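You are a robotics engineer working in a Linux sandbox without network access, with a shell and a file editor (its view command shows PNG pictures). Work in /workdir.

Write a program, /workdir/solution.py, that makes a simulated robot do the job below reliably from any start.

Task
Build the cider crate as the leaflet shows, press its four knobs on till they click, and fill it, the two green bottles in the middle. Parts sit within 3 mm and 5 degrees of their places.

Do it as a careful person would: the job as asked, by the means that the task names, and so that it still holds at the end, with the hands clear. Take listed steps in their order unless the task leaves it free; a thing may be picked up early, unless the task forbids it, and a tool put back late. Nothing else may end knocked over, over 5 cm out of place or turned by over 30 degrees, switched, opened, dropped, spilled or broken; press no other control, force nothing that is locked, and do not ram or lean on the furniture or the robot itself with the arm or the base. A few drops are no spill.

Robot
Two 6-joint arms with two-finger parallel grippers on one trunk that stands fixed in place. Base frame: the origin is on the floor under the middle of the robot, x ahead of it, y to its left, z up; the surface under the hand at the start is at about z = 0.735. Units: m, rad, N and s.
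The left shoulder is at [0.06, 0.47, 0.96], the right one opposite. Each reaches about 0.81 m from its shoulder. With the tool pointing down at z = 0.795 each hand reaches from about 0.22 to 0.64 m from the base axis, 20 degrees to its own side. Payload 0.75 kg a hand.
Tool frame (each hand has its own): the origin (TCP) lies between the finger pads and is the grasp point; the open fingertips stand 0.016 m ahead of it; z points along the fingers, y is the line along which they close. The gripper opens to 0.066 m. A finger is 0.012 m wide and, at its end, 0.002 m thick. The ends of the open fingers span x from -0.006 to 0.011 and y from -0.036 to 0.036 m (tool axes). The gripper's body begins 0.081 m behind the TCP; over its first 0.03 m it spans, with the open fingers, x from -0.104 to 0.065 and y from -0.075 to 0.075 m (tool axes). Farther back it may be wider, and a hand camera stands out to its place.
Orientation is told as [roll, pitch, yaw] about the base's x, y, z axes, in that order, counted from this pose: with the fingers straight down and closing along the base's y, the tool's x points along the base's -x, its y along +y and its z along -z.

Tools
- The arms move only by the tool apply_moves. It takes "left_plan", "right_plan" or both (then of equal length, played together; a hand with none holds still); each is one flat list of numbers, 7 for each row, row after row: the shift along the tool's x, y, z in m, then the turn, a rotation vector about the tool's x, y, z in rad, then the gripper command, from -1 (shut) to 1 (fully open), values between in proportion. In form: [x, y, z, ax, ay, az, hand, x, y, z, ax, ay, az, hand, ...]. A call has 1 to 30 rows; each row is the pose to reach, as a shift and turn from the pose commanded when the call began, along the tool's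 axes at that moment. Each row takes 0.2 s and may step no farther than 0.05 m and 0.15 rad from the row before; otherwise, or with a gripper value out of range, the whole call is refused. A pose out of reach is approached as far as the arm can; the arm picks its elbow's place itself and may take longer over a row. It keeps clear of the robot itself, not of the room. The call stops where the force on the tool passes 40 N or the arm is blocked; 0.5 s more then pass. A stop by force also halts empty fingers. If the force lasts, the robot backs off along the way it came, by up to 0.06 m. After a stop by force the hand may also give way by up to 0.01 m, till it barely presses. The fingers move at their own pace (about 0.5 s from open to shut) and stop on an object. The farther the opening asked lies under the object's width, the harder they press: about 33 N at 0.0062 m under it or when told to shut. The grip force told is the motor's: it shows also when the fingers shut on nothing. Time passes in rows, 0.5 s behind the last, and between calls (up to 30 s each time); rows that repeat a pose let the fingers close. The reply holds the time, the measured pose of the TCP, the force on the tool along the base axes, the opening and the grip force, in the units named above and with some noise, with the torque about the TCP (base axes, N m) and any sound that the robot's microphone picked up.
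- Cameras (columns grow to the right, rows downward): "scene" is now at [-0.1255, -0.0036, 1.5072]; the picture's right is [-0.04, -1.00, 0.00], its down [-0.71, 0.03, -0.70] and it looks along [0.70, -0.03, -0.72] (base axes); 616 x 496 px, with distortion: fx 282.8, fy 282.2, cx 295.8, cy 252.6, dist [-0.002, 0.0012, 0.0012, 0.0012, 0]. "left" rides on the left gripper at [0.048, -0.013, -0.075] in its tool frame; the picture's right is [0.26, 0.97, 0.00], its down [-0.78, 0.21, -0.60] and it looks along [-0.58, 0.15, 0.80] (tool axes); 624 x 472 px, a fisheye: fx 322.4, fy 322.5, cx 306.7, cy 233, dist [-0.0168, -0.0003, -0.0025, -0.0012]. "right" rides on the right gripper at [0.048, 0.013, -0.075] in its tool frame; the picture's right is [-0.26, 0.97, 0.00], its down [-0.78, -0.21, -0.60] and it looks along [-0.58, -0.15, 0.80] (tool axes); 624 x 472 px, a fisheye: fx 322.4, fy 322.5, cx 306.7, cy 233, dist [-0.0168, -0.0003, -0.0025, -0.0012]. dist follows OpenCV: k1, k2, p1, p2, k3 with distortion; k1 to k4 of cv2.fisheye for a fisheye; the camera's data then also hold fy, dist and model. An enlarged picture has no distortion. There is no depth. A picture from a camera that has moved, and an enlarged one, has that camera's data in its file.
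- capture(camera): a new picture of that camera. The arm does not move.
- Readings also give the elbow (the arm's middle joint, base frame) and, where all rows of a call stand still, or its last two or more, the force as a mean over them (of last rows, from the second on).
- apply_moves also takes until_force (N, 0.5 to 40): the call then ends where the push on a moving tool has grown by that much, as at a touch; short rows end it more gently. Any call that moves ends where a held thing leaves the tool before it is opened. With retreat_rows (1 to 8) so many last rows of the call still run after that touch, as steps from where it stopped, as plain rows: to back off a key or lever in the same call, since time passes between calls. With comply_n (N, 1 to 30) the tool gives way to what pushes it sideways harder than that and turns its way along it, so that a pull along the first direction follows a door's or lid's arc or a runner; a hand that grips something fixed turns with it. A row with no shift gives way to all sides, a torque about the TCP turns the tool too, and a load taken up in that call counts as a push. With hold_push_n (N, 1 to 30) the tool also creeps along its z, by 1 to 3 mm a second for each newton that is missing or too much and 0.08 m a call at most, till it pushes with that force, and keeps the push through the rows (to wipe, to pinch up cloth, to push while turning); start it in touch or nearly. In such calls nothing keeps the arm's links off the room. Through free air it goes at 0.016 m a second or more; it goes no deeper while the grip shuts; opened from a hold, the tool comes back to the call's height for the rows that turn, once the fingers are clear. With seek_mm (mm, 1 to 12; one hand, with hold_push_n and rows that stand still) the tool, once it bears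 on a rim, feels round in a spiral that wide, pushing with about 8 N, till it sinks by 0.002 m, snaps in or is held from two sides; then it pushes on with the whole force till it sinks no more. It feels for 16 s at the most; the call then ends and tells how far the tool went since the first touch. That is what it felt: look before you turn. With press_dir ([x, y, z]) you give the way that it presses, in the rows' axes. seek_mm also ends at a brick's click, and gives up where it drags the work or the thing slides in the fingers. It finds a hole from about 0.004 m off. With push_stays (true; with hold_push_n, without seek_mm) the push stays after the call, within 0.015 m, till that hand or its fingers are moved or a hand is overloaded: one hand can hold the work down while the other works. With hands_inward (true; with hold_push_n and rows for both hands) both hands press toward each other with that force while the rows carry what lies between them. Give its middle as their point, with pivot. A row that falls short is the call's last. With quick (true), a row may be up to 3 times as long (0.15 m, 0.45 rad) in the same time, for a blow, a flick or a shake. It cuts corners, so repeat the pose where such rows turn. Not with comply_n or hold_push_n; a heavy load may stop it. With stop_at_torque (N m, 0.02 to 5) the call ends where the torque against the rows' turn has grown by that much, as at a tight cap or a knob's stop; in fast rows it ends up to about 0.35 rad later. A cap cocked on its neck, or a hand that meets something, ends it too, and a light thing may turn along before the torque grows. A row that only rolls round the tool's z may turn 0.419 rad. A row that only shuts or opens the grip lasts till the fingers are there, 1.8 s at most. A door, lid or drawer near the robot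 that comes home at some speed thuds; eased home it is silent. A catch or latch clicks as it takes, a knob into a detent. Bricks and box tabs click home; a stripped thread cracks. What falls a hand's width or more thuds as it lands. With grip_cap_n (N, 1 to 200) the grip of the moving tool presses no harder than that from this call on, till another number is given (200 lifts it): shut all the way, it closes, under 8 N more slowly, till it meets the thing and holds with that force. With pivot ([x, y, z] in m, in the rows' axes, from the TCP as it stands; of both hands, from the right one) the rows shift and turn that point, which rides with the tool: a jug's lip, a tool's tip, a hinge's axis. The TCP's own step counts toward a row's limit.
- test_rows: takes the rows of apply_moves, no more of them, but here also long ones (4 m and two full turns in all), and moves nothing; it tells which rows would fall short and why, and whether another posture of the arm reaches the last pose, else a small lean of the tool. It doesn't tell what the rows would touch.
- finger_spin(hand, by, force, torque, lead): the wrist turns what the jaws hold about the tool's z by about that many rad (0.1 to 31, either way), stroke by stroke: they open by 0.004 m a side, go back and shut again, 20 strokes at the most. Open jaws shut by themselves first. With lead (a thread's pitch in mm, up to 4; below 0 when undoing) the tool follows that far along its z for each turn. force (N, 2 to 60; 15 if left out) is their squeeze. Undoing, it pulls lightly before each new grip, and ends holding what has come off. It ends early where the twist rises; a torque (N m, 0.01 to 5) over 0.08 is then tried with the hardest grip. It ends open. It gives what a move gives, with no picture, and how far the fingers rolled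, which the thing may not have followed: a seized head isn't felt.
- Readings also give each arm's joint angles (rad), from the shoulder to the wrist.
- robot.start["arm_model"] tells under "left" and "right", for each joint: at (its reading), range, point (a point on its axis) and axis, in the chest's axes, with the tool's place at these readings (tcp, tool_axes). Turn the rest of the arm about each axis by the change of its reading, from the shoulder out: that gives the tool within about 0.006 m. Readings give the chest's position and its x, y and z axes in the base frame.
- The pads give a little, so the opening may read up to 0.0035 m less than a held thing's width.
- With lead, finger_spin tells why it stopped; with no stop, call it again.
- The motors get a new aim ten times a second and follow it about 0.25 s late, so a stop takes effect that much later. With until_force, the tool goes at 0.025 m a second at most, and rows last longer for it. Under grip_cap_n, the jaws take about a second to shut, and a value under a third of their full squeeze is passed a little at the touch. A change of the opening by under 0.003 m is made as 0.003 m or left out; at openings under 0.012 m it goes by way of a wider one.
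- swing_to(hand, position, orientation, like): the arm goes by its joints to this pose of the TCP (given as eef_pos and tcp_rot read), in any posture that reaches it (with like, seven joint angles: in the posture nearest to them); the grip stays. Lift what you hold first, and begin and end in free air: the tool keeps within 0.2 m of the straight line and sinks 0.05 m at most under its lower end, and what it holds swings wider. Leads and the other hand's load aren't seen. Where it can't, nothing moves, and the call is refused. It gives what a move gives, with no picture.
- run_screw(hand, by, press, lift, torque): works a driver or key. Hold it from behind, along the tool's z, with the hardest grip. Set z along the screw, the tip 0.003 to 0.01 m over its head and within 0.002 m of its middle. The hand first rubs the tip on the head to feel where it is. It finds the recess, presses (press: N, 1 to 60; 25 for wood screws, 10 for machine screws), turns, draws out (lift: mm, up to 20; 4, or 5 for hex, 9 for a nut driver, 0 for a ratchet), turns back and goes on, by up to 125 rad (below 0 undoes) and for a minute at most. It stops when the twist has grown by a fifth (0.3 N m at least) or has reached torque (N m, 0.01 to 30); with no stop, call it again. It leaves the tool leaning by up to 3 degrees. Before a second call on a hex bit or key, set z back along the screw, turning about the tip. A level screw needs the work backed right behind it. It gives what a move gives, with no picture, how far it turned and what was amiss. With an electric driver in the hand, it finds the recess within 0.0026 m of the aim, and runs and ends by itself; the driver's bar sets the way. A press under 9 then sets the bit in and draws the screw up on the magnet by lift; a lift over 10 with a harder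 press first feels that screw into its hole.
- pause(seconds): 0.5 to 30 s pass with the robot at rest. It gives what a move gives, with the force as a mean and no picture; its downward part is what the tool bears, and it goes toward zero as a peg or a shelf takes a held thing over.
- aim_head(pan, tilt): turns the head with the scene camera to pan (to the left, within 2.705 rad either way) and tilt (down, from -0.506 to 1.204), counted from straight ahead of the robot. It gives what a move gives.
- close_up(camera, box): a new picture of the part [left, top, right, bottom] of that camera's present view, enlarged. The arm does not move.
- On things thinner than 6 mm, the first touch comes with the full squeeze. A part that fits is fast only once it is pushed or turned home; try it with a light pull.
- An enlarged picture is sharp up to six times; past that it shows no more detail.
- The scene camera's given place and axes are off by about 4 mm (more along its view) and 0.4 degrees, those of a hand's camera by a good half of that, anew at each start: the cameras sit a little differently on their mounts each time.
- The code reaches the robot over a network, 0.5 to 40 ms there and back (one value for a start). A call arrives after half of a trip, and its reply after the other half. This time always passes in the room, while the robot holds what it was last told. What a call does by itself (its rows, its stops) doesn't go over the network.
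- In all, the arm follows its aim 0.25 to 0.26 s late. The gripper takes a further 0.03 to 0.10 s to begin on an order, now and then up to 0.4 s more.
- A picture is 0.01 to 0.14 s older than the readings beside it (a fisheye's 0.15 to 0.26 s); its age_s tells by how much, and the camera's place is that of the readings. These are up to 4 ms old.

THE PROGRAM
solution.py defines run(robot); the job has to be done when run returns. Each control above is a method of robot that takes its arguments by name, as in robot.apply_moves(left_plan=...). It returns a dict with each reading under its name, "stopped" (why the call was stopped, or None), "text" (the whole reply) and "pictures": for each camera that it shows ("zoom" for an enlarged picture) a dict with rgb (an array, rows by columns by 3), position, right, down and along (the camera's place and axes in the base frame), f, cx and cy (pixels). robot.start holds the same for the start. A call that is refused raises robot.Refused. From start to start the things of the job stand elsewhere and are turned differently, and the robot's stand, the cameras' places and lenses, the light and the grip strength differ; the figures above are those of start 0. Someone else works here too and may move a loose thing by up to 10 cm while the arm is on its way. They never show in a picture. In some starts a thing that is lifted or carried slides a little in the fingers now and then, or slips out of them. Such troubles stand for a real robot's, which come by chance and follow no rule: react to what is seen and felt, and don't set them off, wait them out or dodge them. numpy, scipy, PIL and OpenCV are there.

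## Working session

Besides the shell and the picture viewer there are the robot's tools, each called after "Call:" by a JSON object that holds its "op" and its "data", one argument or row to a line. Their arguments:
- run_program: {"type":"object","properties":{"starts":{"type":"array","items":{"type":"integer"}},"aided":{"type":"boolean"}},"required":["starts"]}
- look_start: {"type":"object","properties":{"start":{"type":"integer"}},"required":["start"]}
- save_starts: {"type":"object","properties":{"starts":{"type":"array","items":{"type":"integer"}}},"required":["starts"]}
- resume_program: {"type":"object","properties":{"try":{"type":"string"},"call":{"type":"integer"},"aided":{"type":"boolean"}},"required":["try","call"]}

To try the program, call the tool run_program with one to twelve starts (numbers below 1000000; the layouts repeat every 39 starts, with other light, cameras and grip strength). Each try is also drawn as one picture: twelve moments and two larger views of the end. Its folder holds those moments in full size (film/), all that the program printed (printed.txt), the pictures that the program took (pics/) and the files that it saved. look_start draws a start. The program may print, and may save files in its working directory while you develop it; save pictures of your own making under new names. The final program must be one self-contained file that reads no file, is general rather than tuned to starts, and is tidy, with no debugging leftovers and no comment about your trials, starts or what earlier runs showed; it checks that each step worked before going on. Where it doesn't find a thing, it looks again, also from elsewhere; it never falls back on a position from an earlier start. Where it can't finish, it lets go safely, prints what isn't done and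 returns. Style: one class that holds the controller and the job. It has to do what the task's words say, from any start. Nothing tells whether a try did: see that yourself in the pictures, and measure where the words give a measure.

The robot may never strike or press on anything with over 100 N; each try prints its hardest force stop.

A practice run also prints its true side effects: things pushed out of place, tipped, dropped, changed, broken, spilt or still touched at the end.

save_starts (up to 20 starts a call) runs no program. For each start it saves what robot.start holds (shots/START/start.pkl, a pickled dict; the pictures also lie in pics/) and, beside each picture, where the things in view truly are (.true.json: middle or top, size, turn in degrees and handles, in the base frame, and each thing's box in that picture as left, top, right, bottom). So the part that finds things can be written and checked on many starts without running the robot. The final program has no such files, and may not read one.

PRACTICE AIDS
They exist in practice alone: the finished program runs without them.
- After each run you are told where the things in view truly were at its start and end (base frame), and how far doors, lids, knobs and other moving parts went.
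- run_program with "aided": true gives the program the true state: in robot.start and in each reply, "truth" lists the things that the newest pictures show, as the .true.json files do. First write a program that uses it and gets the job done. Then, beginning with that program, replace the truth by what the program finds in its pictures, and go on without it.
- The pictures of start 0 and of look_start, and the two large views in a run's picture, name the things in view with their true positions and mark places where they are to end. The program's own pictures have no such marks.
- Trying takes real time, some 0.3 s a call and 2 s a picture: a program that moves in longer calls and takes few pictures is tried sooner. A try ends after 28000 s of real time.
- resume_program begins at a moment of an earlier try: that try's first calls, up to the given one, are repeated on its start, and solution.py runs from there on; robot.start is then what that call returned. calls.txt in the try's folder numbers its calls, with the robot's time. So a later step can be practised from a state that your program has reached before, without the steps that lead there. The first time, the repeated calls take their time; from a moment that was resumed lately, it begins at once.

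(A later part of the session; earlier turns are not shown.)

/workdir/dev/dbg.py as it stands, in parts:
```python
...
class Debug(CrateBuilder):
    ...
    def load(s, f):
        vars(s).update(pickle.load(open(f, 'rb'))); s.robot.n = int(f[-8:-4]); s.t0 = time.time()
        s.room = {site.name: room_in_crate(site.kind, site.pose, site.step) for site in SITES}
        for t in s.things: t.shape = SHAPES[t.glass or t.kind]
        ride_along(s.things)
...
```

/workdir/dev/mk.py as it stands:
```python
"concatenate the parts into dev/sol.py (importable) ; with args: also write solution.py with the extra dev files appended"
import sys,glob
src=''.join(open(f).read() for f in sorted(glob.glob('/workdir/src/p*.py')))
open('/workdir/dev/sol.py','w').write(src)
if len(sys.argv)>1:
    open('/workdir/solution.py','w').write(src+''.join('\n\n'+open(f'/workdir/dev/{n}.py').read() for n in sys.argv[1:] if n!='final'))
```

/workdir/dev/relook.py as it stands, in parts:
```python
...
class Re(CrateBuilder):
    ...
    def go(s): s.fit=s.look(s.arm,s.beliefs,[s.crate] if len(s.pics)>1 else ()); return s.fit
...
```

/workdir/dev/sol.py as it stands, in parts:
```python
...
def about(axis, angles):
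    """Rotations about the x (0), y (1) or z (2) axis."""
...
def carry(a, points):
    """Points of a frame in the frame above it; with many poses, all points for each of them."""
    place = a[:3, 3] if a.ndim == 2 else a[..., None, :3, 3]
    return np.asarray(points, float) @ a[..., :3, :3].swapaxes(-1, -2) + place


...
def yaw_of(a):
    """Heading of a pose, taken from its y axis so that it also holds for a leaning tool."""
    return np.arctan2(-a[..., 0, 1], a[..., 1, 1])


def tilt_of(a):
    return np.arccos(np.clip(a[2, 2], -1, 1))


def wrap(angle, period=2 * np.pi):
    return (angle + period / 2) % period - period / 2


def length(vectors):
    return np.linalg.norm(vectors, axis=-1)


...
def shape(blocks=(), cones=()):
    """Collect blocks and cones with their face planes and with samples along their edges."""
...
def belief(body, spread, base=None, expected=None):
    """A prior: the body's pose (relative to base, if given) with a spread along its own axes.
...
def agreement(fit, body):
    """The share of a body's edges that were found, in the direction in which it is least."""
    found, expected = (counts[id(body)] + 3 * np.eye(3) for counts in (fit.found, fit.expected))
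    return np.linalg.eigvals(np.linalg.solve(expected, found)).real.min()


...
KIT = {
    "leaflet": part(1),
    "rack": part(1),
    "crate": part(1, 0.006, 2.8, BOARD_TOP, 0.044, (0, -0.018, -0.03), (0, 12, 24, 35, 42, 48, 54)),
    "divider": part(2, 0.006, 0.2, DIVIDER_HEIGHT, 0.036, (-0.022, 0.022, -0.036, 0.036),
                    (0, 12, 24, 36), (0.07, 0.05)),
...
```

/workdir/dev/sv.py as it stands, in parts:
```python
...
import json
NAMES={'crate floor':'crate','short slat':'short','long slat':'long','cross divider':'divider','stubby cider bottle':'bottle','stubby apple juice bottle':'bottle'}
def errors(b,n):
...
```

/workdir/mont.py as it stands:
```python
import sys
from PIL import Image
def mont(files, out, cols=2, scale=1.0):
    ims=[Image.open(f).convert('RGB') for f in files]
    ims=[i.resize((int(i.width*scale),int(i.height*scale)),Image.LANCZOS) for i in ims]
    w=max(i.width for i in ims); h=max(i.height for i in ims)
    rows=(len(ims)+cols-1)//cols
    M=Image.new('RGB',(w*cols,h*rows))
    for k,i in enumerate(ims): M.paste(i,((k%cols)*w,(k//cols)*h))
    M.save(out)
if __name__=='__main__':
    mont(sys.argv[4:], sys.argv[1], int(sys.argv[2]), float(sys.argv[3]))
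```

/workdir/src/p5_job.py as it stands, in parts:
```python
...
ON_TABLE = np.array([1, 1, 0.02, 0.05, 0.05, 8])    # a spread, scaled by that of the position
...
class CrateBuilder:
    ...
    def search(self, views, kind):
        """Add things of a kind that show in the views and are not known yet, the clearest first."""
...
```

View /workdir/runs/028_start49/film.png

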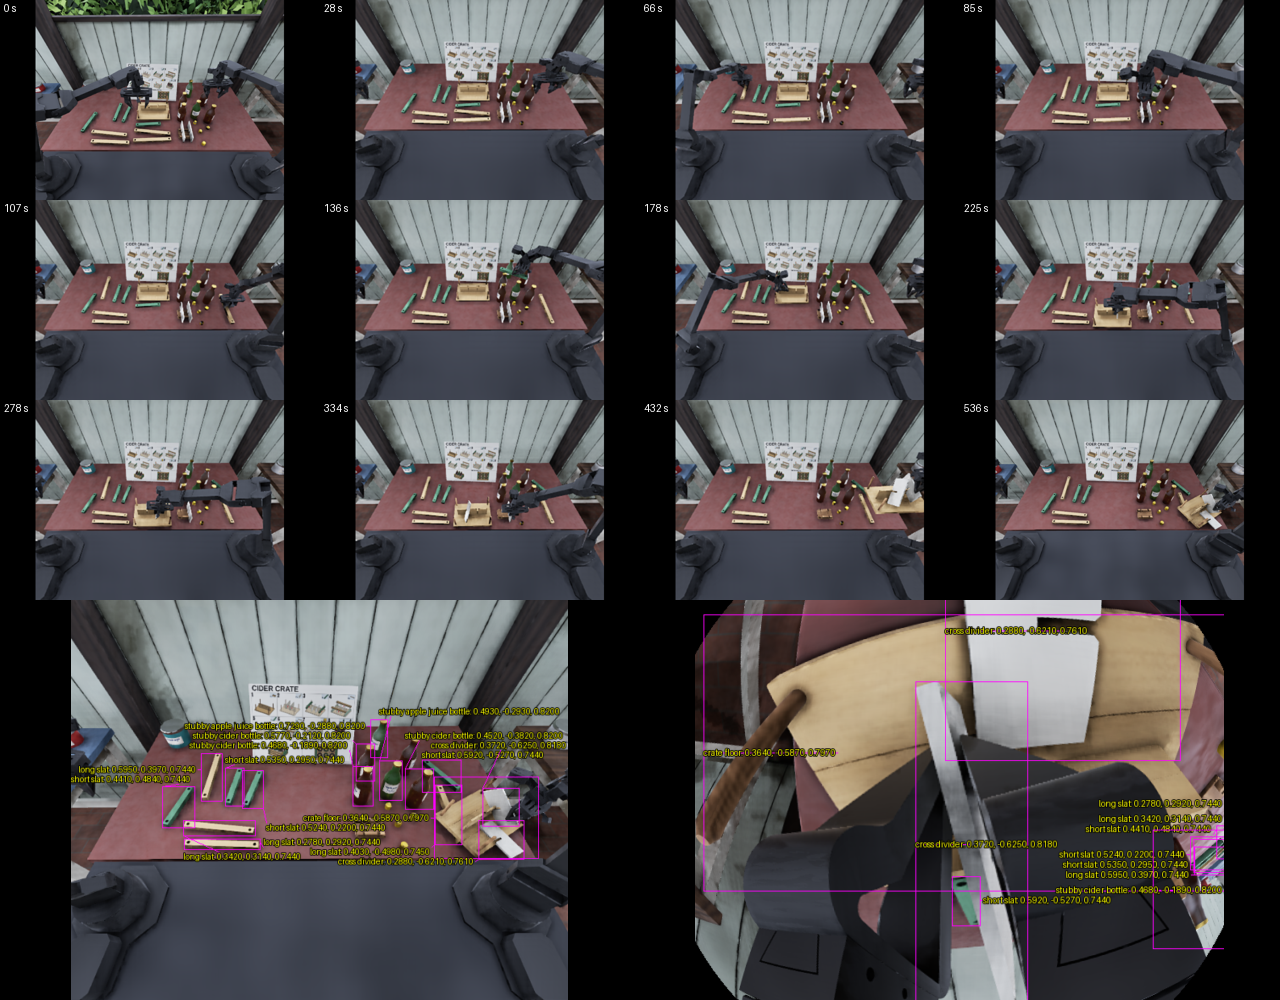

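```bash
cd /workdir && dev/lg 028_start49 118 272 '^$' 135 | awk 'NR<=48 || (NR>=78)' | cut -c1-135
```

```text
[119 218s] r 4 rows z 91.9 miss [-1.4 -1.6 -0.2] [-6.6 4.1 -1.1] F [-0.3 -0.5 -8.1] open 4.9
[120 222s] r 14 rows z 141.3 miss [-0.5 1.1 -0.7] [4. 6. -2.2] F [-4.9 -12.1 0.2] open 4.9
[122 222s] look r hand [-0.4 -0.3 -0.3] [0.2 -5. 2.1] 19/53 0.42 all 978/1216
[122 222s] crate [-0.9 -0.4 -0.] [-0. 0. 1.9] sd [0. 0.1 0.] 656/750 0.84
[122 222s] divider [-0.6 -0.3 0.5] [1.3 -3.8 1.6] sd [1.1 0.6 1.4] 13/39 0.36
[124 222s] look r hand [0.1 0.3 0.1] [0.7 -0.3 0.3] 14/41 0.44 all 993/1198
[124 222s] crate [-0. 0. -0.] [-0. 0. 0.1] sd [0. 0.1 0.] 671/755 0.84
[124 222s] divider [2.8 -0.8 0.4] [-15.7 3. -5.1] sd [3.2 1.2 3.] 8/27 0.35
[126 222s] look r hand [0.1 0.2 0.] [0.2 -0.3 -0.2] 16/48 0.37 all 997/1216 REFUTED ['divider 11/34 0.33']
[126 222s] crate [0.1 0. -0.] [-0. 0. -0.5] sd [0. 0.1 0.] 672/753 0.84
[126 222s] divider [2.9 -0.4 0.8] [-12.9 -7.5 2.7] sd [2.9 1.8 6.3] 11/34 0.33
[127 224s] r 1 rows z 136.1 miss [1.1 4.1 4.1] [7.8 -2.9 2.3] F [0.7 2. 3.9] open 4.9
[128 225s] r 1 rows z 131.1 miss [0.4 0.6 -0.8] [3.3 -4.4 2.1] F [1.3 3. 3.] open 4.9
[129 226s] r 1 rows z 128.7 miss [-0.4 -0.1 0.8] [-3. 0.3 0.6] F [0.8 0.7 3.8] open 4.9
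[130 227s] r 1 rows z 123.8 miss [-0.6 -1. -1.3] [-0.4 2.4 -7.8] F [0.4 -0.6 2.9] open 4.9
[131 228s] r 1 rows z 122.6 miss [0.8 -0.3 0.3] [0.3 1.7 1.2] F [0.3 2.8 3.3] open 4.9
[132 230s] r 1 rows z 120.6 miss [0.6 -0.7 1.2] [-2.3 2.4 2.7] F [1.1 1.8 4.1] open 4.9
[133 231s] r 1 rows z 109.2 miss [0.8 -0.8 -0.2] [5.7 0.4 0.1] F [2. 1.1 3.6] open 4.9
[134 232s] r 1 rows z 98.4 miss [-1.1 0. -1.] [-1.9 -0.2 -1.9] F [1. 1.4 4.7] open 4.9
[135 233s] r 1 rows z 96.1 miss [-0.7 -0. -0.3] [-2. -2.1 0.2] F [0.5 2.7 5.4] open 4.9
[136 234s] r 1 rows z 95.5 miss [-1.5 0.4 2.2] [1. -2.2 0.9] F [-0.7 2.1 7.9] open 4.9
[137 235s] r 1 rows z 92.6 miss [-1.7 0.9 2.3] [3.9 -1.2 3.7] F [-3.9 -1.9 8.4] open 4.9
[138 236s] r 1 rows z 78.8 miss [2.2 -0.9 -1.5] [-2. -1.6 3.2] F [1.9 5.6 6.5] open 4.9
[139 237s] r 1 rows z 78.3 miss [2.7 0.6 7.9] [5.7 -9. -0.1] F [-0.6 2.6 15.6] open 4.9
[139 237s] lower 13 calls, ends [3.1 0.9 13.8] [5.7 -9. -0.1]
[140 240s] r 6 rows z 137.9 miss [-0.9 -1. -2.4] [-2.3 6.1 4.5] F [0.4 2.2 -7.8] open 4.9
[142 240s] look r hand [0.1 -0.2 0.1] [-0. -1. -1.2] 18/41 0.44 all 899/1151
[142 240s] crate [2.9 -0.6 -0.] [-0. 0. -0.9] sd [0. 0.1 0.] 577/711 0.69
[142 240s] divider [1.4 -1.2 -0.] [-0.5 -9.8 -23.4] sd [1.1 1.2 3.1] 12/26 0.46
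[144 240s] look r hand [0.3 0.1 0.3] [0.5 0.1 -0.1] 12/41 0.33 all 939/1176
[144 240s] crate [0.3 0. -0.] [-0. 0. 0.7] sd [0. 0.1 0.] 627/736 0.77
[144 240s] divider [-0.1 -0.2 1.8] [-27.6 2.4 -6.1] sd [3.3 5.9 11.7] 6/26 0.34
[145 242s] r 1 rows z 129.1 miss [0.3 -2.5 -2.1] [-3.5 -3.6 -8.] F [7.1 14.9 -2.9] open 4.9
[146 243s] r 1 rows z 130.3 miss [0.7 0.3 -0.6] [-0.2 -0.4 1.2] F [6.7 13. -3.1] open 4.9
[147 244s] r 1 rows z 128.5 miss [-0.8 1.1 1.] [5.9 4. -2.6] F [6.3 14.1 -3.6] open 4.9
[148 245s] r 1 rows z 128.6 miss [0.8 0.3 1.1] [0.1 -4.5 -1.8] F [4.7 8.6 -3.8] open 4.9
[149 246s] r 1 rows z 128.4 miss [-0.1 0. 0.] [-0.6 -0.6 7.] F [5.4 12.1 -3.6] open 4.9
[150 247s] r 1 rows z 125.6 miss [-0.8 -0.3 0.8] [-3.6 2.3 -1.7] F [6.8 14.5 -2.4] open 4.9
[151 248s] r 1 rows z 121.2 miss [-0.3 -0.3 -0.8] [0.8 0.8 0.4] F [5.8 13.7 -3.] open 4.9
[152 249s] r 1 rows z 121.4 miss [-0.5 -0.1 0.3] [-2.6 -3.7 -0.8] F [4.2 11.2 -3.7] open 4.9
[153 250s] r 1 rows z 109.8 miss [0.5 0.9 2.1] [8.7 -0.2 1.2] F [0.9 1. 3.7] open 4.9
[154 252s] r 1 rows z 106.2 miss [-0.1 1.1 8.3] [10.2 -3.5 -12.2] F [-7.1 -12. 11.6] open 4.9
[154 252s] lower 10 calls, ends [0. 1. 42.9] [20.4 -8.6 -9.5]
[155 253s] r 3 rows z 138.1 miss [0.7 -0.6 -1.1] [-3.7 -2.8 -4.8] F [0.4 0.8 -7.3] open 4.9
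[157 253s] look r hand [-0.5 -0.1 -0.6] [-1.3 1.7 -1.3] 17/50 0.38 all 965/1196
[157 253s] crate [-0.3 -0.2 -0.] [-0. 0. 0.3] sd [0. 0.1 0.] 649/745 0.82
[157 253s] divider [-10.3 -1.6 -1.5] [11. -8. -16.] sd [1.7 1.3 2.5] 12/35 0.37
[159 253s] look r hand [0.1 0.1 0.2] [0.3 -0.3 -0.] 11/50 0.19 all 946/1197 REFUTED ['divider 5/33 0.18']
[183 278s] lower 7 calls, ends [-0.1 3.4 44.8] [35.2 -10. -11.4]
[184 280s] r 3 rows z 135.2 miss [0.7 -0.7 0.3] [-1.1 1.5 2.2] F [-0.1 -1.4 -7.1] open 4.9
[184 280s] TROUBLE RuntimeError('a divider does not go down') 
[186 282s] r 4 rows z 160.5 miss [0.6 -0.6 -0.2] [-4.2 -1.6 -1.5] F [0.3 1.7 -8.1] open 4.9
[188 290s] r 31 rows z 304.2 miss [0.6 1.3 -0.6] [2.9 -5.6 1.3] F [-5.1 2.5 -5.1] open 4.9
[191 290s] SURVEY head [0.6 -0.3 1.3 2.9 -3.3 3.4] new [] gone [] moved [] missing []
[191 290s] REHEARSE (0.3347 0.0185 0.7349 -88.8) 27.8 8s
[191 290s] REHEARSE (0.3660 0.0200 120.0) 2000.0 0s
[191 290s] REHEARSE (0.3480 0.0020 75.0) 2000.0 0s
[191 290s] REHEARSE (0.3840 0.0020 30.0) 2000.0 0s
[191 290s] WAY right divider (0, -0.034, 0) cost 0.0 lean 13 (0.2924 -0.5573 0.9877 -1.7 tilt 12.7) (0.3340 0.0525 0.7489 1.2)
[193 305s] r 35 rows z 137.1 miss [0.4 0.8 2.1] [0.5 -4.4 -0.1] F [-6.8 -16.6 -0.4] open 4.9
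[195 305s] look r hand [0.1 0.7 0.3] [-0. 0.2 -3.] 15/43 0.36 all 939/1117
[195 305s] crate [-0.5 -0.3 -0.] [0. 0. -0.3] sd [0.1 0.1 0.] 622/692 0.88
[195 305s] divider [0.5 0.2 0.1] [-5.2 -0.6 -1.6] sd [1.1 0.7 1.7] 9/28 0.43
[197 305s] look r hand [0.1 0.1 0.] [0.2 -0.3 0.1] 19/42 0.47 all 937/1115
[197 305s] crate [0.1 0. -0.] [0. 0. 0.4] sd [0.1 0.1 0.] 615/694 0.83
[197 305s] divider [3.7 0. -0.7] [-1.9 -12.2 1.7] sd [1.4 1.5 3.9] 11/26 0.52
[199 305s] look r hand [-0. 0.1 0.] [0.1 0. -0.2] 17/41 0.43 all 938/1115
[199 305s] crate [-0.1 0. -0.] [0. 0. -0.2] sd [0.1 0.1 0.] 615/695 0.84
[199 305s] divider [1.2 -0.1 -2.] [5.1 -19.4 -5.6] sd [2.8 1.7 10.6] 11/26 0.51
[200 307s] r 1 rows z 132.4 miss [-0.3 1.1 0.8] [3.6 -2.1 1.] F [-6.1 -11.4 0.] open 4.9
[201 308s] r 1 rows z 127.9 miss [0.8 -0.4 0.1] [-2.3 3.4 0.4] F [-5.6 -12.8 0.6] open 4.9
[202 309s] r 1 rows z 125.4 miss [1.4 1. 0.5] [9.5 -2.2 2.7] F [-2.2 -4.4 1.9] open 4.9
[203 310s] r 1 rows z 122.7 miss [0.9 0.8 0.8] [3.8 -2.4 1.9] F [-3. -6.3 1.6] open 4.9
[204 312s] r 1 rows z 117.8 miss [0.4 -0.8 -1.2] [-2.4 2.3 -3.6] F [-4.3 -9.6 1.5] open 4.9
[205 313s] r 1 rows z 109.6 miss [1.8 0.3 1.4] [0.1 -0.6 -3.1] F [2.8 4.2 5.8] open 4.9
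[206 314s] r 1 rows z 103.3 miss [0.5 1.5 4.9] [10.3 -3.9 -17.3] F [2. 3.5 10.8] open 4.9
[207 315s] r 1 rows z 100.4 miss [-0.1 2.6 5.] [18.1 -3.6 -13.7] F [-0.4 0.5 12.4] open 4.9
[208 316s] r 1 rows z 96.3 miss [-1.5 1.4 3.9] [4.9 -0.5 0.4] F [-3.5 -6.6 9.] open 4.9
[209 317s] r 1 rows z 89.4 miss [-3.1 1.5 -0.] [-0.2 -0.4 13.] F [-0.3 3.9 7.1] open 4.9
[210 318s] r 1 rows z 80.1 miss [-3.8 1.7 0.7] [2.8 -1.1 16.1] F [1.2 4.2 8.3] open 4.9
[211 319s] r 1 rows z 71.0 miss [-4. 2.4 1.6] [7. -1.8 12.3] F [0.2 3.9 8.1] open 4.9
[212 320s] r 1 rows z 68.7 miss [-3.5 2.9 6.8] [8.3 -1.5 5.5] F [-4.9 -5. 12.3] open 4.9
[212 320s] lower 13 calls, ends [-3.4 3.6 4.9] [9.2 -1.8 5.7]
[213 322s] r 1 ROWS z 68.7 miss [0.6 0.5 0.] [7. -4.8 1.3] F [3.7 10.7 8.] open 4.9
[215 324s] r 5 rows z 118.4 miss [1. -2.3 -2.8] [-5.4 0.9 -4.9] F [0.2 0.5 -6.2] open 19.7
[217 324s] look r hand [0.6 -0.2 0.4] [-0.8 0.2 0.8] 10/22 0.42 all 1841/2179 REFUTED ['divider 18/94 0.23']
[217 324s] crate [2.6 2.2 -0.] [-0. 0. 6.9] sd [0.2 0.2 0.] 490/612 0.71
[217 324s] divider [2.7 0.9 -0.1] [16.8 3.1 -11.4] sd [1.6 1.2 1.9] 18/94 0.23
[219 324s] look r hand [0.1 0.1 0.3] [0.5 -0.5 0.3] 12/29 0.34 all 1914/2183
[219 324s] crate [0.1 0. -0.] [-0. 0. 1.1] sd [0.2 0.2 0.] 542/620 0.83
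[219 324s] divider [1.4 -3.5 5.2] [20.2 116.5 -152.5] sd [7.4 1.9 5.3] 39/83 0.36
[219 324s] PLACED divider True [1.2 -3.6 5.2] tilt 6.8
[219 324s] WAY right divider (0, 0.034, 0) cost 0.6 lean 12 (0.3386 -0.2278 0.7430 -179.8) (0.3379 -0.0135 0.7489 -178.3)
[220 330s] r 15 rows z 113.2 miss [-1.6 -0.6 -2.2] [4.3 5.1 4.8] F [-0.2 1.9 5.] open 33.9
[221 330s] look r hand [-0.7 -0.8 -0.8] [-0.8 4.6 1.6] 15/25 0.54 all 484/609
[221 330s] divider [0.1 0.1 0.] [-0. -0. -2.7] sd [0.3 0.2 0.1] 70/79 0.87
[222 331s] r 1 rows z 92.6 miss [-0.1 -1.9 -0.8] [-3.7 2.4 -3.3] F [0.7 0.6 4.1] open 19.7
[223 332s] r 1 rows z 69.1 miss [-1. -0.4 0.7] [-1.8 1.2 -3.6] F [1.6 1.8 4.8] open 19.7
[224 333s] r 1 rows z 61.5 miss [-0.7 -0. 0.1] [-1.6 1.5 -1.2] F [1.3 2.5 5.] open 19.7
[224 333s] lower 3 calls, ends [-0.7 -0. 0.1] [-1.6 1.5 -1.2]
[226 336s] r 4 rows z 93.8 miss [-1.1 -1.3 0.7] [0.5 -4.1 9.6] F [-0.6 0. -8.1] open 4.9
[227 340s] r 16 rows z 144.6 miss [2.5 2.8 1.7] [7.9 -5.9 1.7] F [-4.8 -11.7 1.2] open 4.9
[229 340s] look r hand [-0.2 -0. -0.] [0.5 -4.7 -0.7] 15/53 0.29 all 931/1406 REFUTED ['divider 8/38 0.29', 'divider 21/134 0.17']
[229 340s] crate [-0.8 -0.5 -0.] [-0. 0. -0.4] sd [0.1 0.1 0.] 627/860 0.66
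[229 340s] divider [-0.9 -0.5 -0.3] [-3.2 -4.7 0.4] sd [1.1 0.7 1.7] 8/38 0.29
[231 340s] look r hand [0.1 0.1 0.] [0.4 -0.3 0.1] 21/54 0.44 all 920/1418 REFUTED ['divider 19/136 0.16']
[231 340s] crate [0. 0. -0.] [-0. 0. -0.] sd [0.1 0.1 0.] 607/868 0.65
[231 340s] divider [-3.8 0.5 -2.4] [-17.9 10.4 9.7] sd [1.9 1.2 3.8] 14/38 0.44
[233 340s] look r hand [0. 0.1 0.] [0.2 -0.2 -0.1] 21/48 0.46 all 910/1405 REFUTED ['divider 19/137 0.16']
[233 340s] crate [0. 0. -0.] [-0. 0. -0.1] sd [0.1 0.1 0.] 599/869 0.64
[233 340s] divider [-0.2 1.9 10.8] [-25.1 -53.1 30.] sd [1.8 1.5 3.9] 14/33 0.51
[234 342s] r 1 rows z 130.6 miss [-0.5 3.4 2.6] [9.8 -7.7 0.5] F [1.6 5.2 9.2] open 4.9
[235 344s] r 1 rows z 126.3 miss [-1.9 -0.9 -1.7] [-5.3 7.5 3.] F [-0.9 0.1 2.8] open 4.9
[236 345s] r 1 rows z 126.1 miss [-1.2 -0.9 -0.6] [-6. 5.2 0.1] F [-3.2 -2.5 3.4] open 4.9
[237 346s] r 1 rows z 124.3 miss [2.4 -0.5 0.3] [-0. -7. -5.8] F [-1.2 -2. 3.5] open 4.9
[238 347s] r 1 rows z 123.5 miss [-0.1 -0.5 -0.5] [1. 5. -0.7] F [0.3 1.8 1.8] open 4.9
[239 348s] r 1 rows z 119.3 miss [0.2 -0.7 -1.7] [1.3 -1.8 -2.2] F [-1.5 -4.9 0.8] open 4.9
[240 349s] r 1 rows z 117.8 miss [-0.8 -0.5 -0.1] [-3.6 1.5 1.9] F [-3.2 -5.9 2.3] open 4.9
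[241 350s] r 1 rows z 113.5 miss [-1.2 -0.6 -1.5] [-5.1 3. 3.9] F [-6.1 -10.4 1.4] open 4.9
[242 351s] r 1 rows z 109.8 miss [1.9 1.9 4.8] [13.7 -9.3 1.7] F [1.1 0.7 7.8] open 4.9
[243 353s] r 1 rows z 98.9 miss [1. 3.7 3.9] [11.8 -8.9 9.9] F [-2.2 -0.2 8.7] open 4.9
[244 354s] r 1 rows z 97.1 miss [0.1 3.5 5.1] [14.9 -7. 10.6] F [0.5 3.6 10.9] open 4.9
[245 355s] r 1 rows z 93.6 miss [-1. 3.3 4.6] [10.2 -3.6 11.9] F [-0.7 1.8 10.2] open 4.9
[246 356s] r 1 rows z 91.3 miss [-1.7 3.4 5.4] [13.1 -4.7 13.7] F [-0.3 4.4 11.] open 4.9
[247 357s] r 1 rows z 76.0 miss [-1.9 0.5 -0.] [3.6 -2.8 9.9] F [-0.2 3.3 6.7] open 4.9
[248 358s] r 1 rows z 75.2 miss [-1.6 0.9 9.2] [3.4 -2.8 7.9] F [-7.5 -11.4 18.3] open 4.9
[248 358s] lower 15 calls, ends [-1.5 1.3 14.8] [5.5 -3.9 8.3]
[249 360s] r 6 rows z 132.9 miss [0.1 -0.9 -3.1] [-3.5 2.1 -5.1] F [0.3 1. -7.1] open 4.9
[251 360s] look r hand [-0.4 -0.4 -0.2] [-1.4 -0.2 0.1] 20/57 0.35 all 775/1171 REFUTED ['divider 12/116 0.13']
[251 360s] crate [6. -4.8 -0.] [-0. 0. -9.2] sd [0.1 0.1 0.] 555/739 0.66
[251 360s] divider [-0. -1.2 0.6] [6. -2.2 -32.8] sd [1.2 1.1 3.2] 17/42 0.42
[253 360s] look r hand [0.1 0. 0.2] [0.5 -0.4 -0.2] 19/54 0.37 all 840/1280 REFUTED ['divider 13/127 0.13', 'knob 0/11 0.28']
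[253 360s] crate [0.1 -0.1 -0.] [-0. 0. 0.] sd [0. 0.1 0.] 624/842 0.66
[253 360s] divider [0.4 -3.1 -4.] [-35.5 7.5 -6.8] sd [1.3 1.6 3.3] 13/38 0.42
[254 362s] r 1 rows z 134.5 miss [1.2 1.4 1.8] [5.2 -9.5 2.4] F [0.4 3. -4.9] open 4.9
[255 363s] r 1 rows z 132.5 miss [1.3 0.1 1.3] [0.2 4.2 -3.] F [7.5 14.1 -3.6] open 4.9
[256 364s] r 1 rows z 129.9 miss [1.4 -0.2 2.6] [2.6 -3.3 -0.2] F [6.3 10.4 -2.2] open 4.9
[257 366s] r 1 rows z 126.5 miss [-0.7 -0.1 -1.] [2.2 -1.5 -4.] F [6.7 12. -1.5] open 4.9
[258 367s] r 1 rows z 125.4 miss [-0.3 -0.2 0.6] [-0.7 0.9 0.6] F [5.6 10.1 -1.4] open 4.9
[259 368s] r 1 rows z 122.9 miss [1.1 0.5 1.] [2.9 0.1 0.5] F [5.1 9.9 0.2] open 4.9
[260 369s] r 1 rows z 119.2 miss [-1.4 0.2 0.] [-0.7 2. 5.1] F [5.9 10.9 -2.] open 4.9
[261 370s] r 1 rows z 112.3 miss [-2.9 1.7 4.7] [4.2 -6.9 16.8] F [-4. -4.5 10.] open 4.9
[262 371s] r 1 rows z 103.0 miss [-2.7 2.9 5.2] [6.6 -8. 17.7] F [-1.4 1.3 10.7] open 5.2
[263 372s] r 1 rows z 99.6 miss [-3.4 2.8 4.9] [3.7 -3.2 17.2] F [-4.7 -5.4 9.6] open 5.2
[264 373s] r 1 rows z 97.6 miss [-4.6 3.3 5.8] [6.3 -0.5 14.8] F [-7.2 -6.4 13.2] open 5.2
[265 375s] r 1 rows z 94.1 miss [-4.2 4.4 5.2] [12.9 -3.5 14.2] F [-4.4 -3.1 11.5] open 5.2
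[266 376s] r 1 rows z 91.5 miss [-3.4 5.8 12.5] [22.7 -10.3 14.3] F [-4. -0.6 19.3] open 5.2
[266 376s] lower 13 calls, ends [-3. 7.2 28.3] [30.7 -14.6 15.8]
[267 378s] r 5 rows z 127.4 miss [-3.7 -3.9 -11.8] [-22.4 14. 5.5] F [0.4 2.1 -12.5] open 4.9
[269 378s] look r hand [0.4 -0.5 0.1] [0. 1.5 0.1] 18/56 0.33 all 305/1263 REFUTED ['crate 114/839 0.12', 'divider 8/118 0.10']
[269 378s] crate [-2.8 -1. 0.] [0. -0. -0.4] sd [0.1 0.2 0.] 114/839 0.12
[269 378s] divider [2.5 -2.1 -0.5] [-20.5 -5. -9.7] sd [1.2 1.5 2.9] 16/40 0.45
[271 378s] look r hand [-0.2 0.5 0.1] [0.1 -0.8 0.2] 19/62 0.24 all 317/1320 REFUTED ['crate 120/871 0.10', 'divider 10/132 0.11']
[271 378s] crate [-1.3 0.9 -0.] [-0. 0. 12.7] sd [0.1 0.2 0.] 120/871 0.10
[271 378s] divider [1. -2.5 -2.8] [-3.1 17.2 -53.] sd [20.6 1.6 5.9] 16/45 0.34
[271 378s] TROUBLE RuntimeError('a crate is not where it was') 
```

```bash
cd /workdir && cat dev/relook.py; cat dev/viz.py; python mont.py v/a.jpg 1 1 runs/028_start49/look_0122.jpg runs/028_start49/look_0219.jpg
```

```text
"replay saved looks"
import sys,pickle,glob,re; sys.path[:0]=['/workdir/dev']
import sol; from sol import *
import viz
S=Record(**vars(sol))
class Re(CrateBuilder):
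    def __init__(s,f):
        before,s.pics=pickle.load(open(f,'rb')); s.things,s.arms,s.head,s.crate,name,s.beliefs=pickle.loads(before); s.arm=s.arms[name]
        for t in s.things: t.shape=SHAPES[t.glass or t.kind]
    def hand_view(s,arm): return s.view(s.pics[0],arm.hand,arm.mount)
    def scene_view(s,p): return s.view(s.pics[1],s.head,pose())
    def go(s): s.fit=s.look(s.arm,s.beliefs,[s.crate] if len(s.pics)>1 else ()); return s.fit
    def draw(s,f): viz.tile([viz.overlay(S,v,s.parts()+[s.arm.hand],1) for v in s.fit.views],f,2)
def placed(run): return [f'{run}/look_{int(re.match(r".(\d+)",l)[1]):04d}.pkl' for l in open(run+'/log.txt') if 'PLACED' in l]
if __name__=='__main__':
  F=placed('/workdir/runs/019_start5')+placed('/workdir/runs/019_start1')[2:]
  for sol.DARK,sol.DEEP in eval(sys.argv[1]):
    R=[]
    for f in F:
        b=Re(f); t=b.beliefs[0].body; e=b.beliefs[0].expected; r=b.go(); d=twist(inverse(e)@inverse(b.crate.pose)@t.pose)
        R.append((agreement(r,t),agreement(r,b.crate),np.trace(r.found[id(b.crate)]),1e3*length(d[:3])))
    R=np.array(R); print(sol.DARK,sol.DEEP,'mean',R.mean(0).round(2),'min',R.min(0).round(2)[:2],'max',R.max(0).round(1)[3],flush=True)
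import numpy as np, cv2
from PIL import Image
def overlay(S, view, targets, scale=2, crop=None, robot=False):
    im=cv2.resize(view.picture['rgb'],None,fx=scale,fy=scale,interpolation=cv2.INTER_CUBIC)
    e=S.expected_edges(view,targets,4) if targets else None
    if e:
        at,st=S.edge_peaks(e,4); ok=((np.abs(at)<1.3)&(st>0)).any(1)
        for p,o in zip(e.pixels,ok):
            cv2.circle(im,tuple(int(round(v*16)) for v in (p+.5)*scale-.5),14,(0,255,255) if o else (255,0,255),-1,cv2.LINE_AA,4)
    if robot:
        eye=view.body.pose@view.mount
        for b in view.robot:
            P=S.carry(S.inverse(eye)@b.pose,b.shape.points); px=S.project(view.picture,P)
            for p in px[S.in_picture(view.picture,P,px,0)]: cv2.circle(im,tuple(int(round(v)) for v in (p+.5)*scale-.5),1,(255,255,0),-1)
    if crop: im=im[crop[1]*scale:crop[3]*scale,crop[0]*scale:crop[2]*scale]
    return im
def tile(ims,out,cols=2):
    w=max(i.shape[1] for i in ims);h=max(i.shape[0] for i in ims);M=np.zeros((h*((len(ims)+cols-1)//cols),w*cols,3),np.uint8)
    for k,i in enumerate(ims): M[(k//cols)*h:(k//cols)*h+i.shape[0],(k%cols)*w:(k%cols)*w+i.shape[1]]=i
    Image.fromarray(M).save(out)
```

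View /workdir/v/a.jpg

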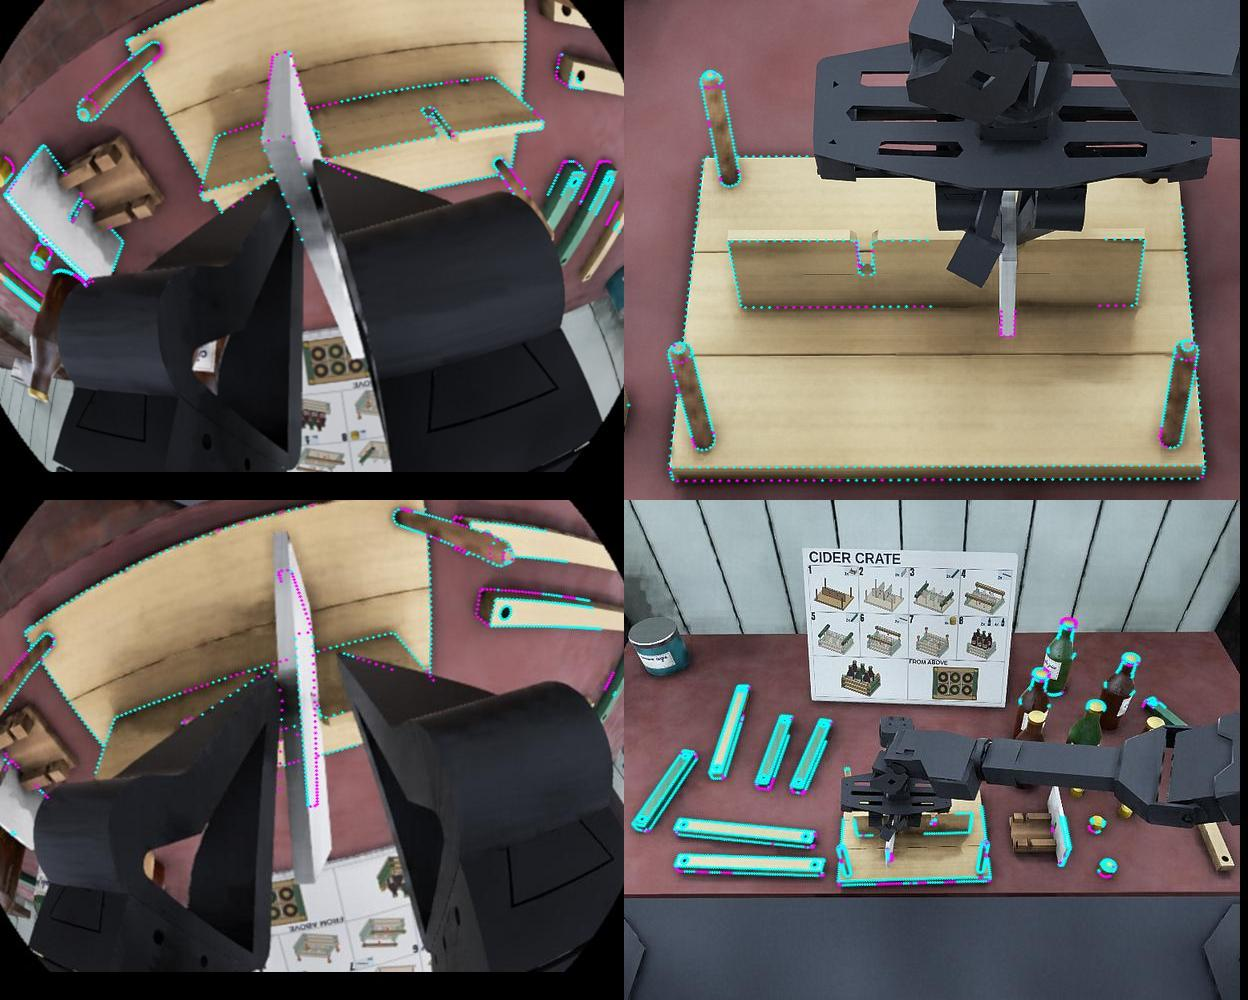

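```bash
cd /workdir && python - <<'E'
import pickle
T=pickle.load(open('runs/028_start49/truth_0122.pkl','rb'))
print(len(T)); 
for t in T:
    if 'divider' in t['name'] or 'crate' in t['name']: print(t)
E
```

```text
32
{'name': 'crate floor', 'centre': [0.333, 0.018, 0.785], 'size': [0.25, 0.18, 0.1], 'yaw': -90.0, 'tilt': 0, 'foot_top_z': [0.735, 0.835]}
{'name': 'cross divider', 'centre': [0.333, -0.015, 0.854], 'size': [0.128, 0.006, 0.06], 'yaw': 0.0, 'tilt': 1, 'foot_top_z': [0.823, 0.884]}
{'name': 'cross divider', 'centre': [0.34, -0.23, 0.773], 'size': [0.128, 0.006, 0.06], 'yaw': 0.0, 'tilt': 0, 'foot_top_z': [0.743, 0.803]}
{'name': 'crate floor', 'centre': [0.333, 0.018, 0.785], 'size': [0.25, 0.18, 0.1], 'yaw': -90.0, 'tilt': 0, 'foot_top_z': [0.735, 0.835]}
{'name': 'cross divider', 'centre': [0.333, -0.015, 0.854], 'size': [0.128, 0.006, 0.06], 'yaw': 0.0, 'tilt': 1, 'foot_top_z': [0.823, 0.884]}
{'name': 'cross divider', 'centre': [0.34, -0.23, 0.773], 'size': [0.128, 0.006, 0.06], 'yaw': 0.0, 'tilt': 0, 'foot_top_z': [0.743, 0.803]}
```

```bash
cd /workdir && python dev/mk.py && cat > dev/ev.py <<'E'
"in-hand measurement against truth: first looks of set_down over the crate"
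import sys,pickle,glob,re,os; sys.path[:0]=['/workdir/dev']
from relook import *
NAMES={'crate floor':'crate','short slat':'short','long slat':'long','cross divider':'divider','stubby cider bottle':'bottle','stubby apple juice bottle':'bottle'}
def cases(pat='/workdir/runs/028_*'):
    out=[]
    for d in sorted(glob.glob(pat)):
        L=open(d+'/log.txt').read().split('\n'); prev=''
        for i,l in enumerate(L):
            if ' look ' in l and 'rows' in prev and i+2<len(L) and ' crate ' in L[i+1] and re.search(r'\] +(divider|short|long|bottle) ',L[i+2]):
                n=int(re.match(r'.(\d+)',l)[1]); op=float(re.search(r'open ([\d.]+)',prev)[1]); k=re.search(r'\] +(divider|short|long|bottle) ',L[i+2])[1]
                rows=int(prev.split()[3])
                if op<1e3*KIT[k].width+2 and os.path.exists(f'{d}/truth_{n:04d}.pkl'): out.append((d,n,k,rows))
            prev=l
    return out
def truth_err(b,t,d,n):
    T=pickle.load(open(f'{d}/truth_{n:04d}.pkl','rb')); mid=lambda o:carry(o.pose,o.shape.middle)
    c=[x for x in T if x['name']=='crate floor']; o=[x for x in T if NAMES.get(x['name'])==t.kind]
    if not c or not o: return None
    c=c[0]; rel=mid(t)-mid(b.crate); o=min(o,key=lambda x:length(np.subtract(x['centre'],c['centre'])-rel))
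    e=rel-np.subtract(o['centre'],c['centre'])
    if length(e)>.03: return None
    ax=about(2,yaw_of(b.arm.hand.pose))
    return np.r_[1e3*(e@ax), 0 if t.kind=='bottle' else np.degrees(wrap(yaw_of(t.pose)-yaw_of(b.crate.pose)-np.radians(o['yaw']-c['yaw']),np.pi)), o['tilt'], np.degrees(tilt_of(t.pose))]
def replay(d,n,doubt):
    b=Re(f'{d}/look_{n:04d}.pkl'); t=b.arm.held; b.beliefs=[belief(b.arm.hand,doubt*sol.IN_HAND,t),belief(b.crate,0.002*ON_TABLE)]; r=b.go(); return b,t,r
if __name__=='__main__':
    np.set_printoptions(precision=1,suppress=True,linewidth=200)
    kinds=sys.argv[1].split(','); R={}
    for d,n,k,rows in cases():
        if k not in kinds: continue
        line=[]
        for doubt in (0.02,1,3):
            b,t,r=replay(d,n,doubt); e=truth_err(b,t,d,n)
            if e is None: break
            R.setdefault((k,rows>8,doubt),[]).append(e[:4]); line.append('%s %d/%d %.2f'%(e[:4],np.trace(r.found[id(t)]),np.trace(r.expected[id(t)]),agreement(r,t)))
        else: print(d[-2:],n,k[:2],'' if rows>8 else 'again','tilt %d/%.0f'%tuple(e[4:]),re.sub(' +',' ',' | '.join(line)),flush=True)
    for key in sorted(R): E=np.array(R[key]); print(key,len(E),'mean',E.mean(0),'rms',np.sqrt((E**2).mean(0)),'max',np.abs(E).max(0))
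E
export OMP_NUM_THREADS=1; (python dev/ev.py divider > v/e1.txt 2>&1 &  python dev/ev.py bottle > v/e2.txt 2>&1; wait); cat v/e1.txt
```

```text
43 112 di  tilt 0/1 [ 0.5 0.7 0. -0.3] 74/115 0.42 | [ 0.8 0.8 0.4 -0.2] 85/116 0.66 | [ 0.7 0.8 0.5 -0.1] 87/118 0.66
43 144 di  tilt 0/0 [-1. 0.7 0. 0. ] 72/138 0.37 | [-0.3 1. 0.7 0.2] 94/141 0.58 | [-0.3 1.1 0.8 0.3] 95/142 0.57
49 122 di  tilt 1/2 [-0. 0.3 -0.5 -0.1] 4/36 0.23 | [-1. 0.2 0.1 -0.2] 15/39 0.38 | [-4.2 1. 1.7 -0.2] 11/40 0.32
49 142 di again tilt 10/0 [ 3.3 -0.5 -6. 0.2] 3/28 0.23 | [ 4.3 -0.3 -5.9 0.1] 11/26 0.48 | [ 3.1 -1.5 -6.9 -1.2] 11/28 0.44
49 157 di again tilt 11/1 [ 4.6 -1.1 -5.2 -0.4] 3/30 0.23 | [ 3.7 -2. -4.1 -0.3] 9/28 0.41 | [ 3.7 -3.1 -6.4 -0.8] 9/30 0.36
49 174 di again tilt 12/0 [ 2.5 0.4 -5.9 -2.7] 3/34 0.18 | [ 2.2 -0.4 -5.7 -2.5] 4/33 0.17 | [ 0.9 -1.4 -4.9 -2.2] 10/34 0.33
49 195 di  tilt 17/0 [ 5.1 -3.7 -4.9 -1.2] 6/28 0.33 | [ 4.1 -3.8 -5.3 -1.2] 8/29 0.37 | [ 6.5 -4.3 -4.2 -1. ] 7/26 0.38
49 229 di  tilt 10/1 [ 2.3 0.4 15.5 0.1] 5/37 0.21 | [ 2.8 0.6 14.3 0.1] 6/34 0.29 | [ 3.1 1.6 13.2 1.3] 14/32 0.42
49 251 di again tilt 2/1 [-8.5 3.1 15.1 2.3] 14/39 0.41 | [-10.8 2.9 14.2 2.2] 14/39 0.43 | [-11.1 2.3 13. 1.6] 15/43 0.37
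50 93 di  tilt 0/0 [-0.1 1.2 0.6 0.5] 76/121 0.42 | [0. 1. 0.5 0.7] 85/122 0.60 | [0.1 0.9 0.3 0.7] 85/122 0.62
50 122 di  tilt 0/0 [-0.3 -0.1 -1. 0. ] 77/141 0.43 | [-0.4 0.1 -0.4 0.3] 97/144 0.53 | [-0.4 0.2 -0.2 0.3] 97/144 0.54
55 110 di  tilt 1/0 [-1. 0.4 -0. 0.3] 74/118 0.36 | [-0.7 0.4 0.5 0.3] 86/120 0.59 | [-0.7 0.2 0.2 0.1] 87/118 0.61
55 141 di  tilt 0/1 [-0.3 0.8 0.1 -0.3] 83/135 0.36 | [-0.5 0.4 0.1 -0.3] 96/134 0.61 | [-0.4 0.4 0.1 -0.4] 96/135 0.58
57 48 di  tilt 1/1 [-1.1 0.6 -0.3 0.3] 40/64 0.45 | [-0.7 0.2 0. -0.1] 54/66 0.63 | [-0.7 0.2 -0.1 -0.2] 52/66 0.61
57 79 di  tilt 1/1 [ 0.7 0.8 -0.3 -0. ] 61/78 0.66 | [ 0.9 0.9 -0.5 -0.2] 60/79 0.63 | [ 1. 0.9 -0.6 -0.2] 60/81 0.60
61 87 di  tilt 0/1 [-0.1 0.5 0.7 0.2] 89/148 0.31 | [-0.1 1. -0. 0.2] 96/148 0.48 | [-0.1 1.5 -0.9 0.6] 105/148 0.50
61 122 di  tilt 1/1 [-0.5 0.3 -0. 0. ] 59/105 0.57 | [-0.6 0.5 0.1 0.3] 71/107 0.63 | [-0.5 0.2 -0.5 0.2] 69/103 0.63
62 104 di  tilt 0/0 [-0.1 0.9 0.2 -0.5] 80/121 0.49 | [ 0. 0.5 -0.2 -0.4] 86/122 0.63 | [ 0.1 0.4 -0.5 -0.5] 86/122 0.62
62 133 di  tilt 0/0 [-1.2 0.9 0. -0. ] 82/148 0.30 | [-0.1 0.7 -0. -0. ] 97/148 0.59 | [-0.1 0.7 -0.1 -0. ] 100/149 0.62
66 93 di  tilt 1/1 [ 0.3 -0.2 0.2 0.6] 7/36 0.27 | [ 0.4 -0.3 0.8 0.6] 11/35 0.39 | [ 0.2 -0.2 1. 0.6] 10/36 0.37
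66 127 di  tilt 1/1 [ 1. 0. 0.4 -0.5] 12/36 0.33 | [ 0.7 0. 0.8 -0.5] 13/37 0.35 | [-2.2 -0. 1.6 -1.2] 14/33 0.45
72 100 di  tilt 1/1 [ 0.3 0.4 0.3 -0.3] 74/119 0.47 | [ 0.2 0.2 0.1 -0.3] 81/119 0.59 | [ 0.3 -0. -0.3 -0.4] 81/119 0.59
72 130 di  tilt 0/0 [-0.4 -0.2 -0.4 0.1] 93/148 0.50 | [-0.7 -0. 0. 0.3] 105/146 0.60 | [-0.7 -0. 0. 0.3] 104/146 0.59
76 91 di  tilt 1/0 [-0.4 0.9 -0.3 0.3] 1/34 0.14 | [-0.5 0.3 0.6 0.4] 11/35 0.34 | [-4.4 0.5 -2.5 0.2] 8/36 0.29
76 129 di  tilt 1/1 [-0.7 1. -0. 0.2] 1/35 0.15 | [-1.1 0.4 0.9 0.4] 12/36 0.37 | [-3. 0.1 1.4 0.2] 9/38 0.30
('divider', False, 0.02) 4 mean [ 0.5  0.5 -0.5 -0.1] rms [5.3 1.7 9.  1.8] max [ 8.5  3.1 15.1  2.7]
('divider', False, 1) 4 mean [-0.2  0.1 -0.3 -0.1] rms [6.2 1.8 8.4 1.7] max [10.8  2.9 14.2  2.5]
('divider', False, 3) 4 mean [-0.9 -0.9 -1.3 -0.7] rms [6.1 2.2 8.4 1.6] max [11.1  3.1 13.   2.2]
('divider', True, 0.02) 21 mean [ 0.1  0.3  0.5 -0. ] rms [1.4 1.  3.6 0.4] max [ 5.1  3.7 15.5  1.2]
('divider', True, 1) 21 mean [0.1 0.2 0.6 0. ] rms [1.2 1.  3.4 0.4] max [ 4.1  3.8 14.3  1.2]
('divider', True, 3) 21 mean [-0.3  0.3  0.5  0. ] rms [2.2 1.2 3.2 0.6] max [ 6.5  4.3 13.2  1.3]
```

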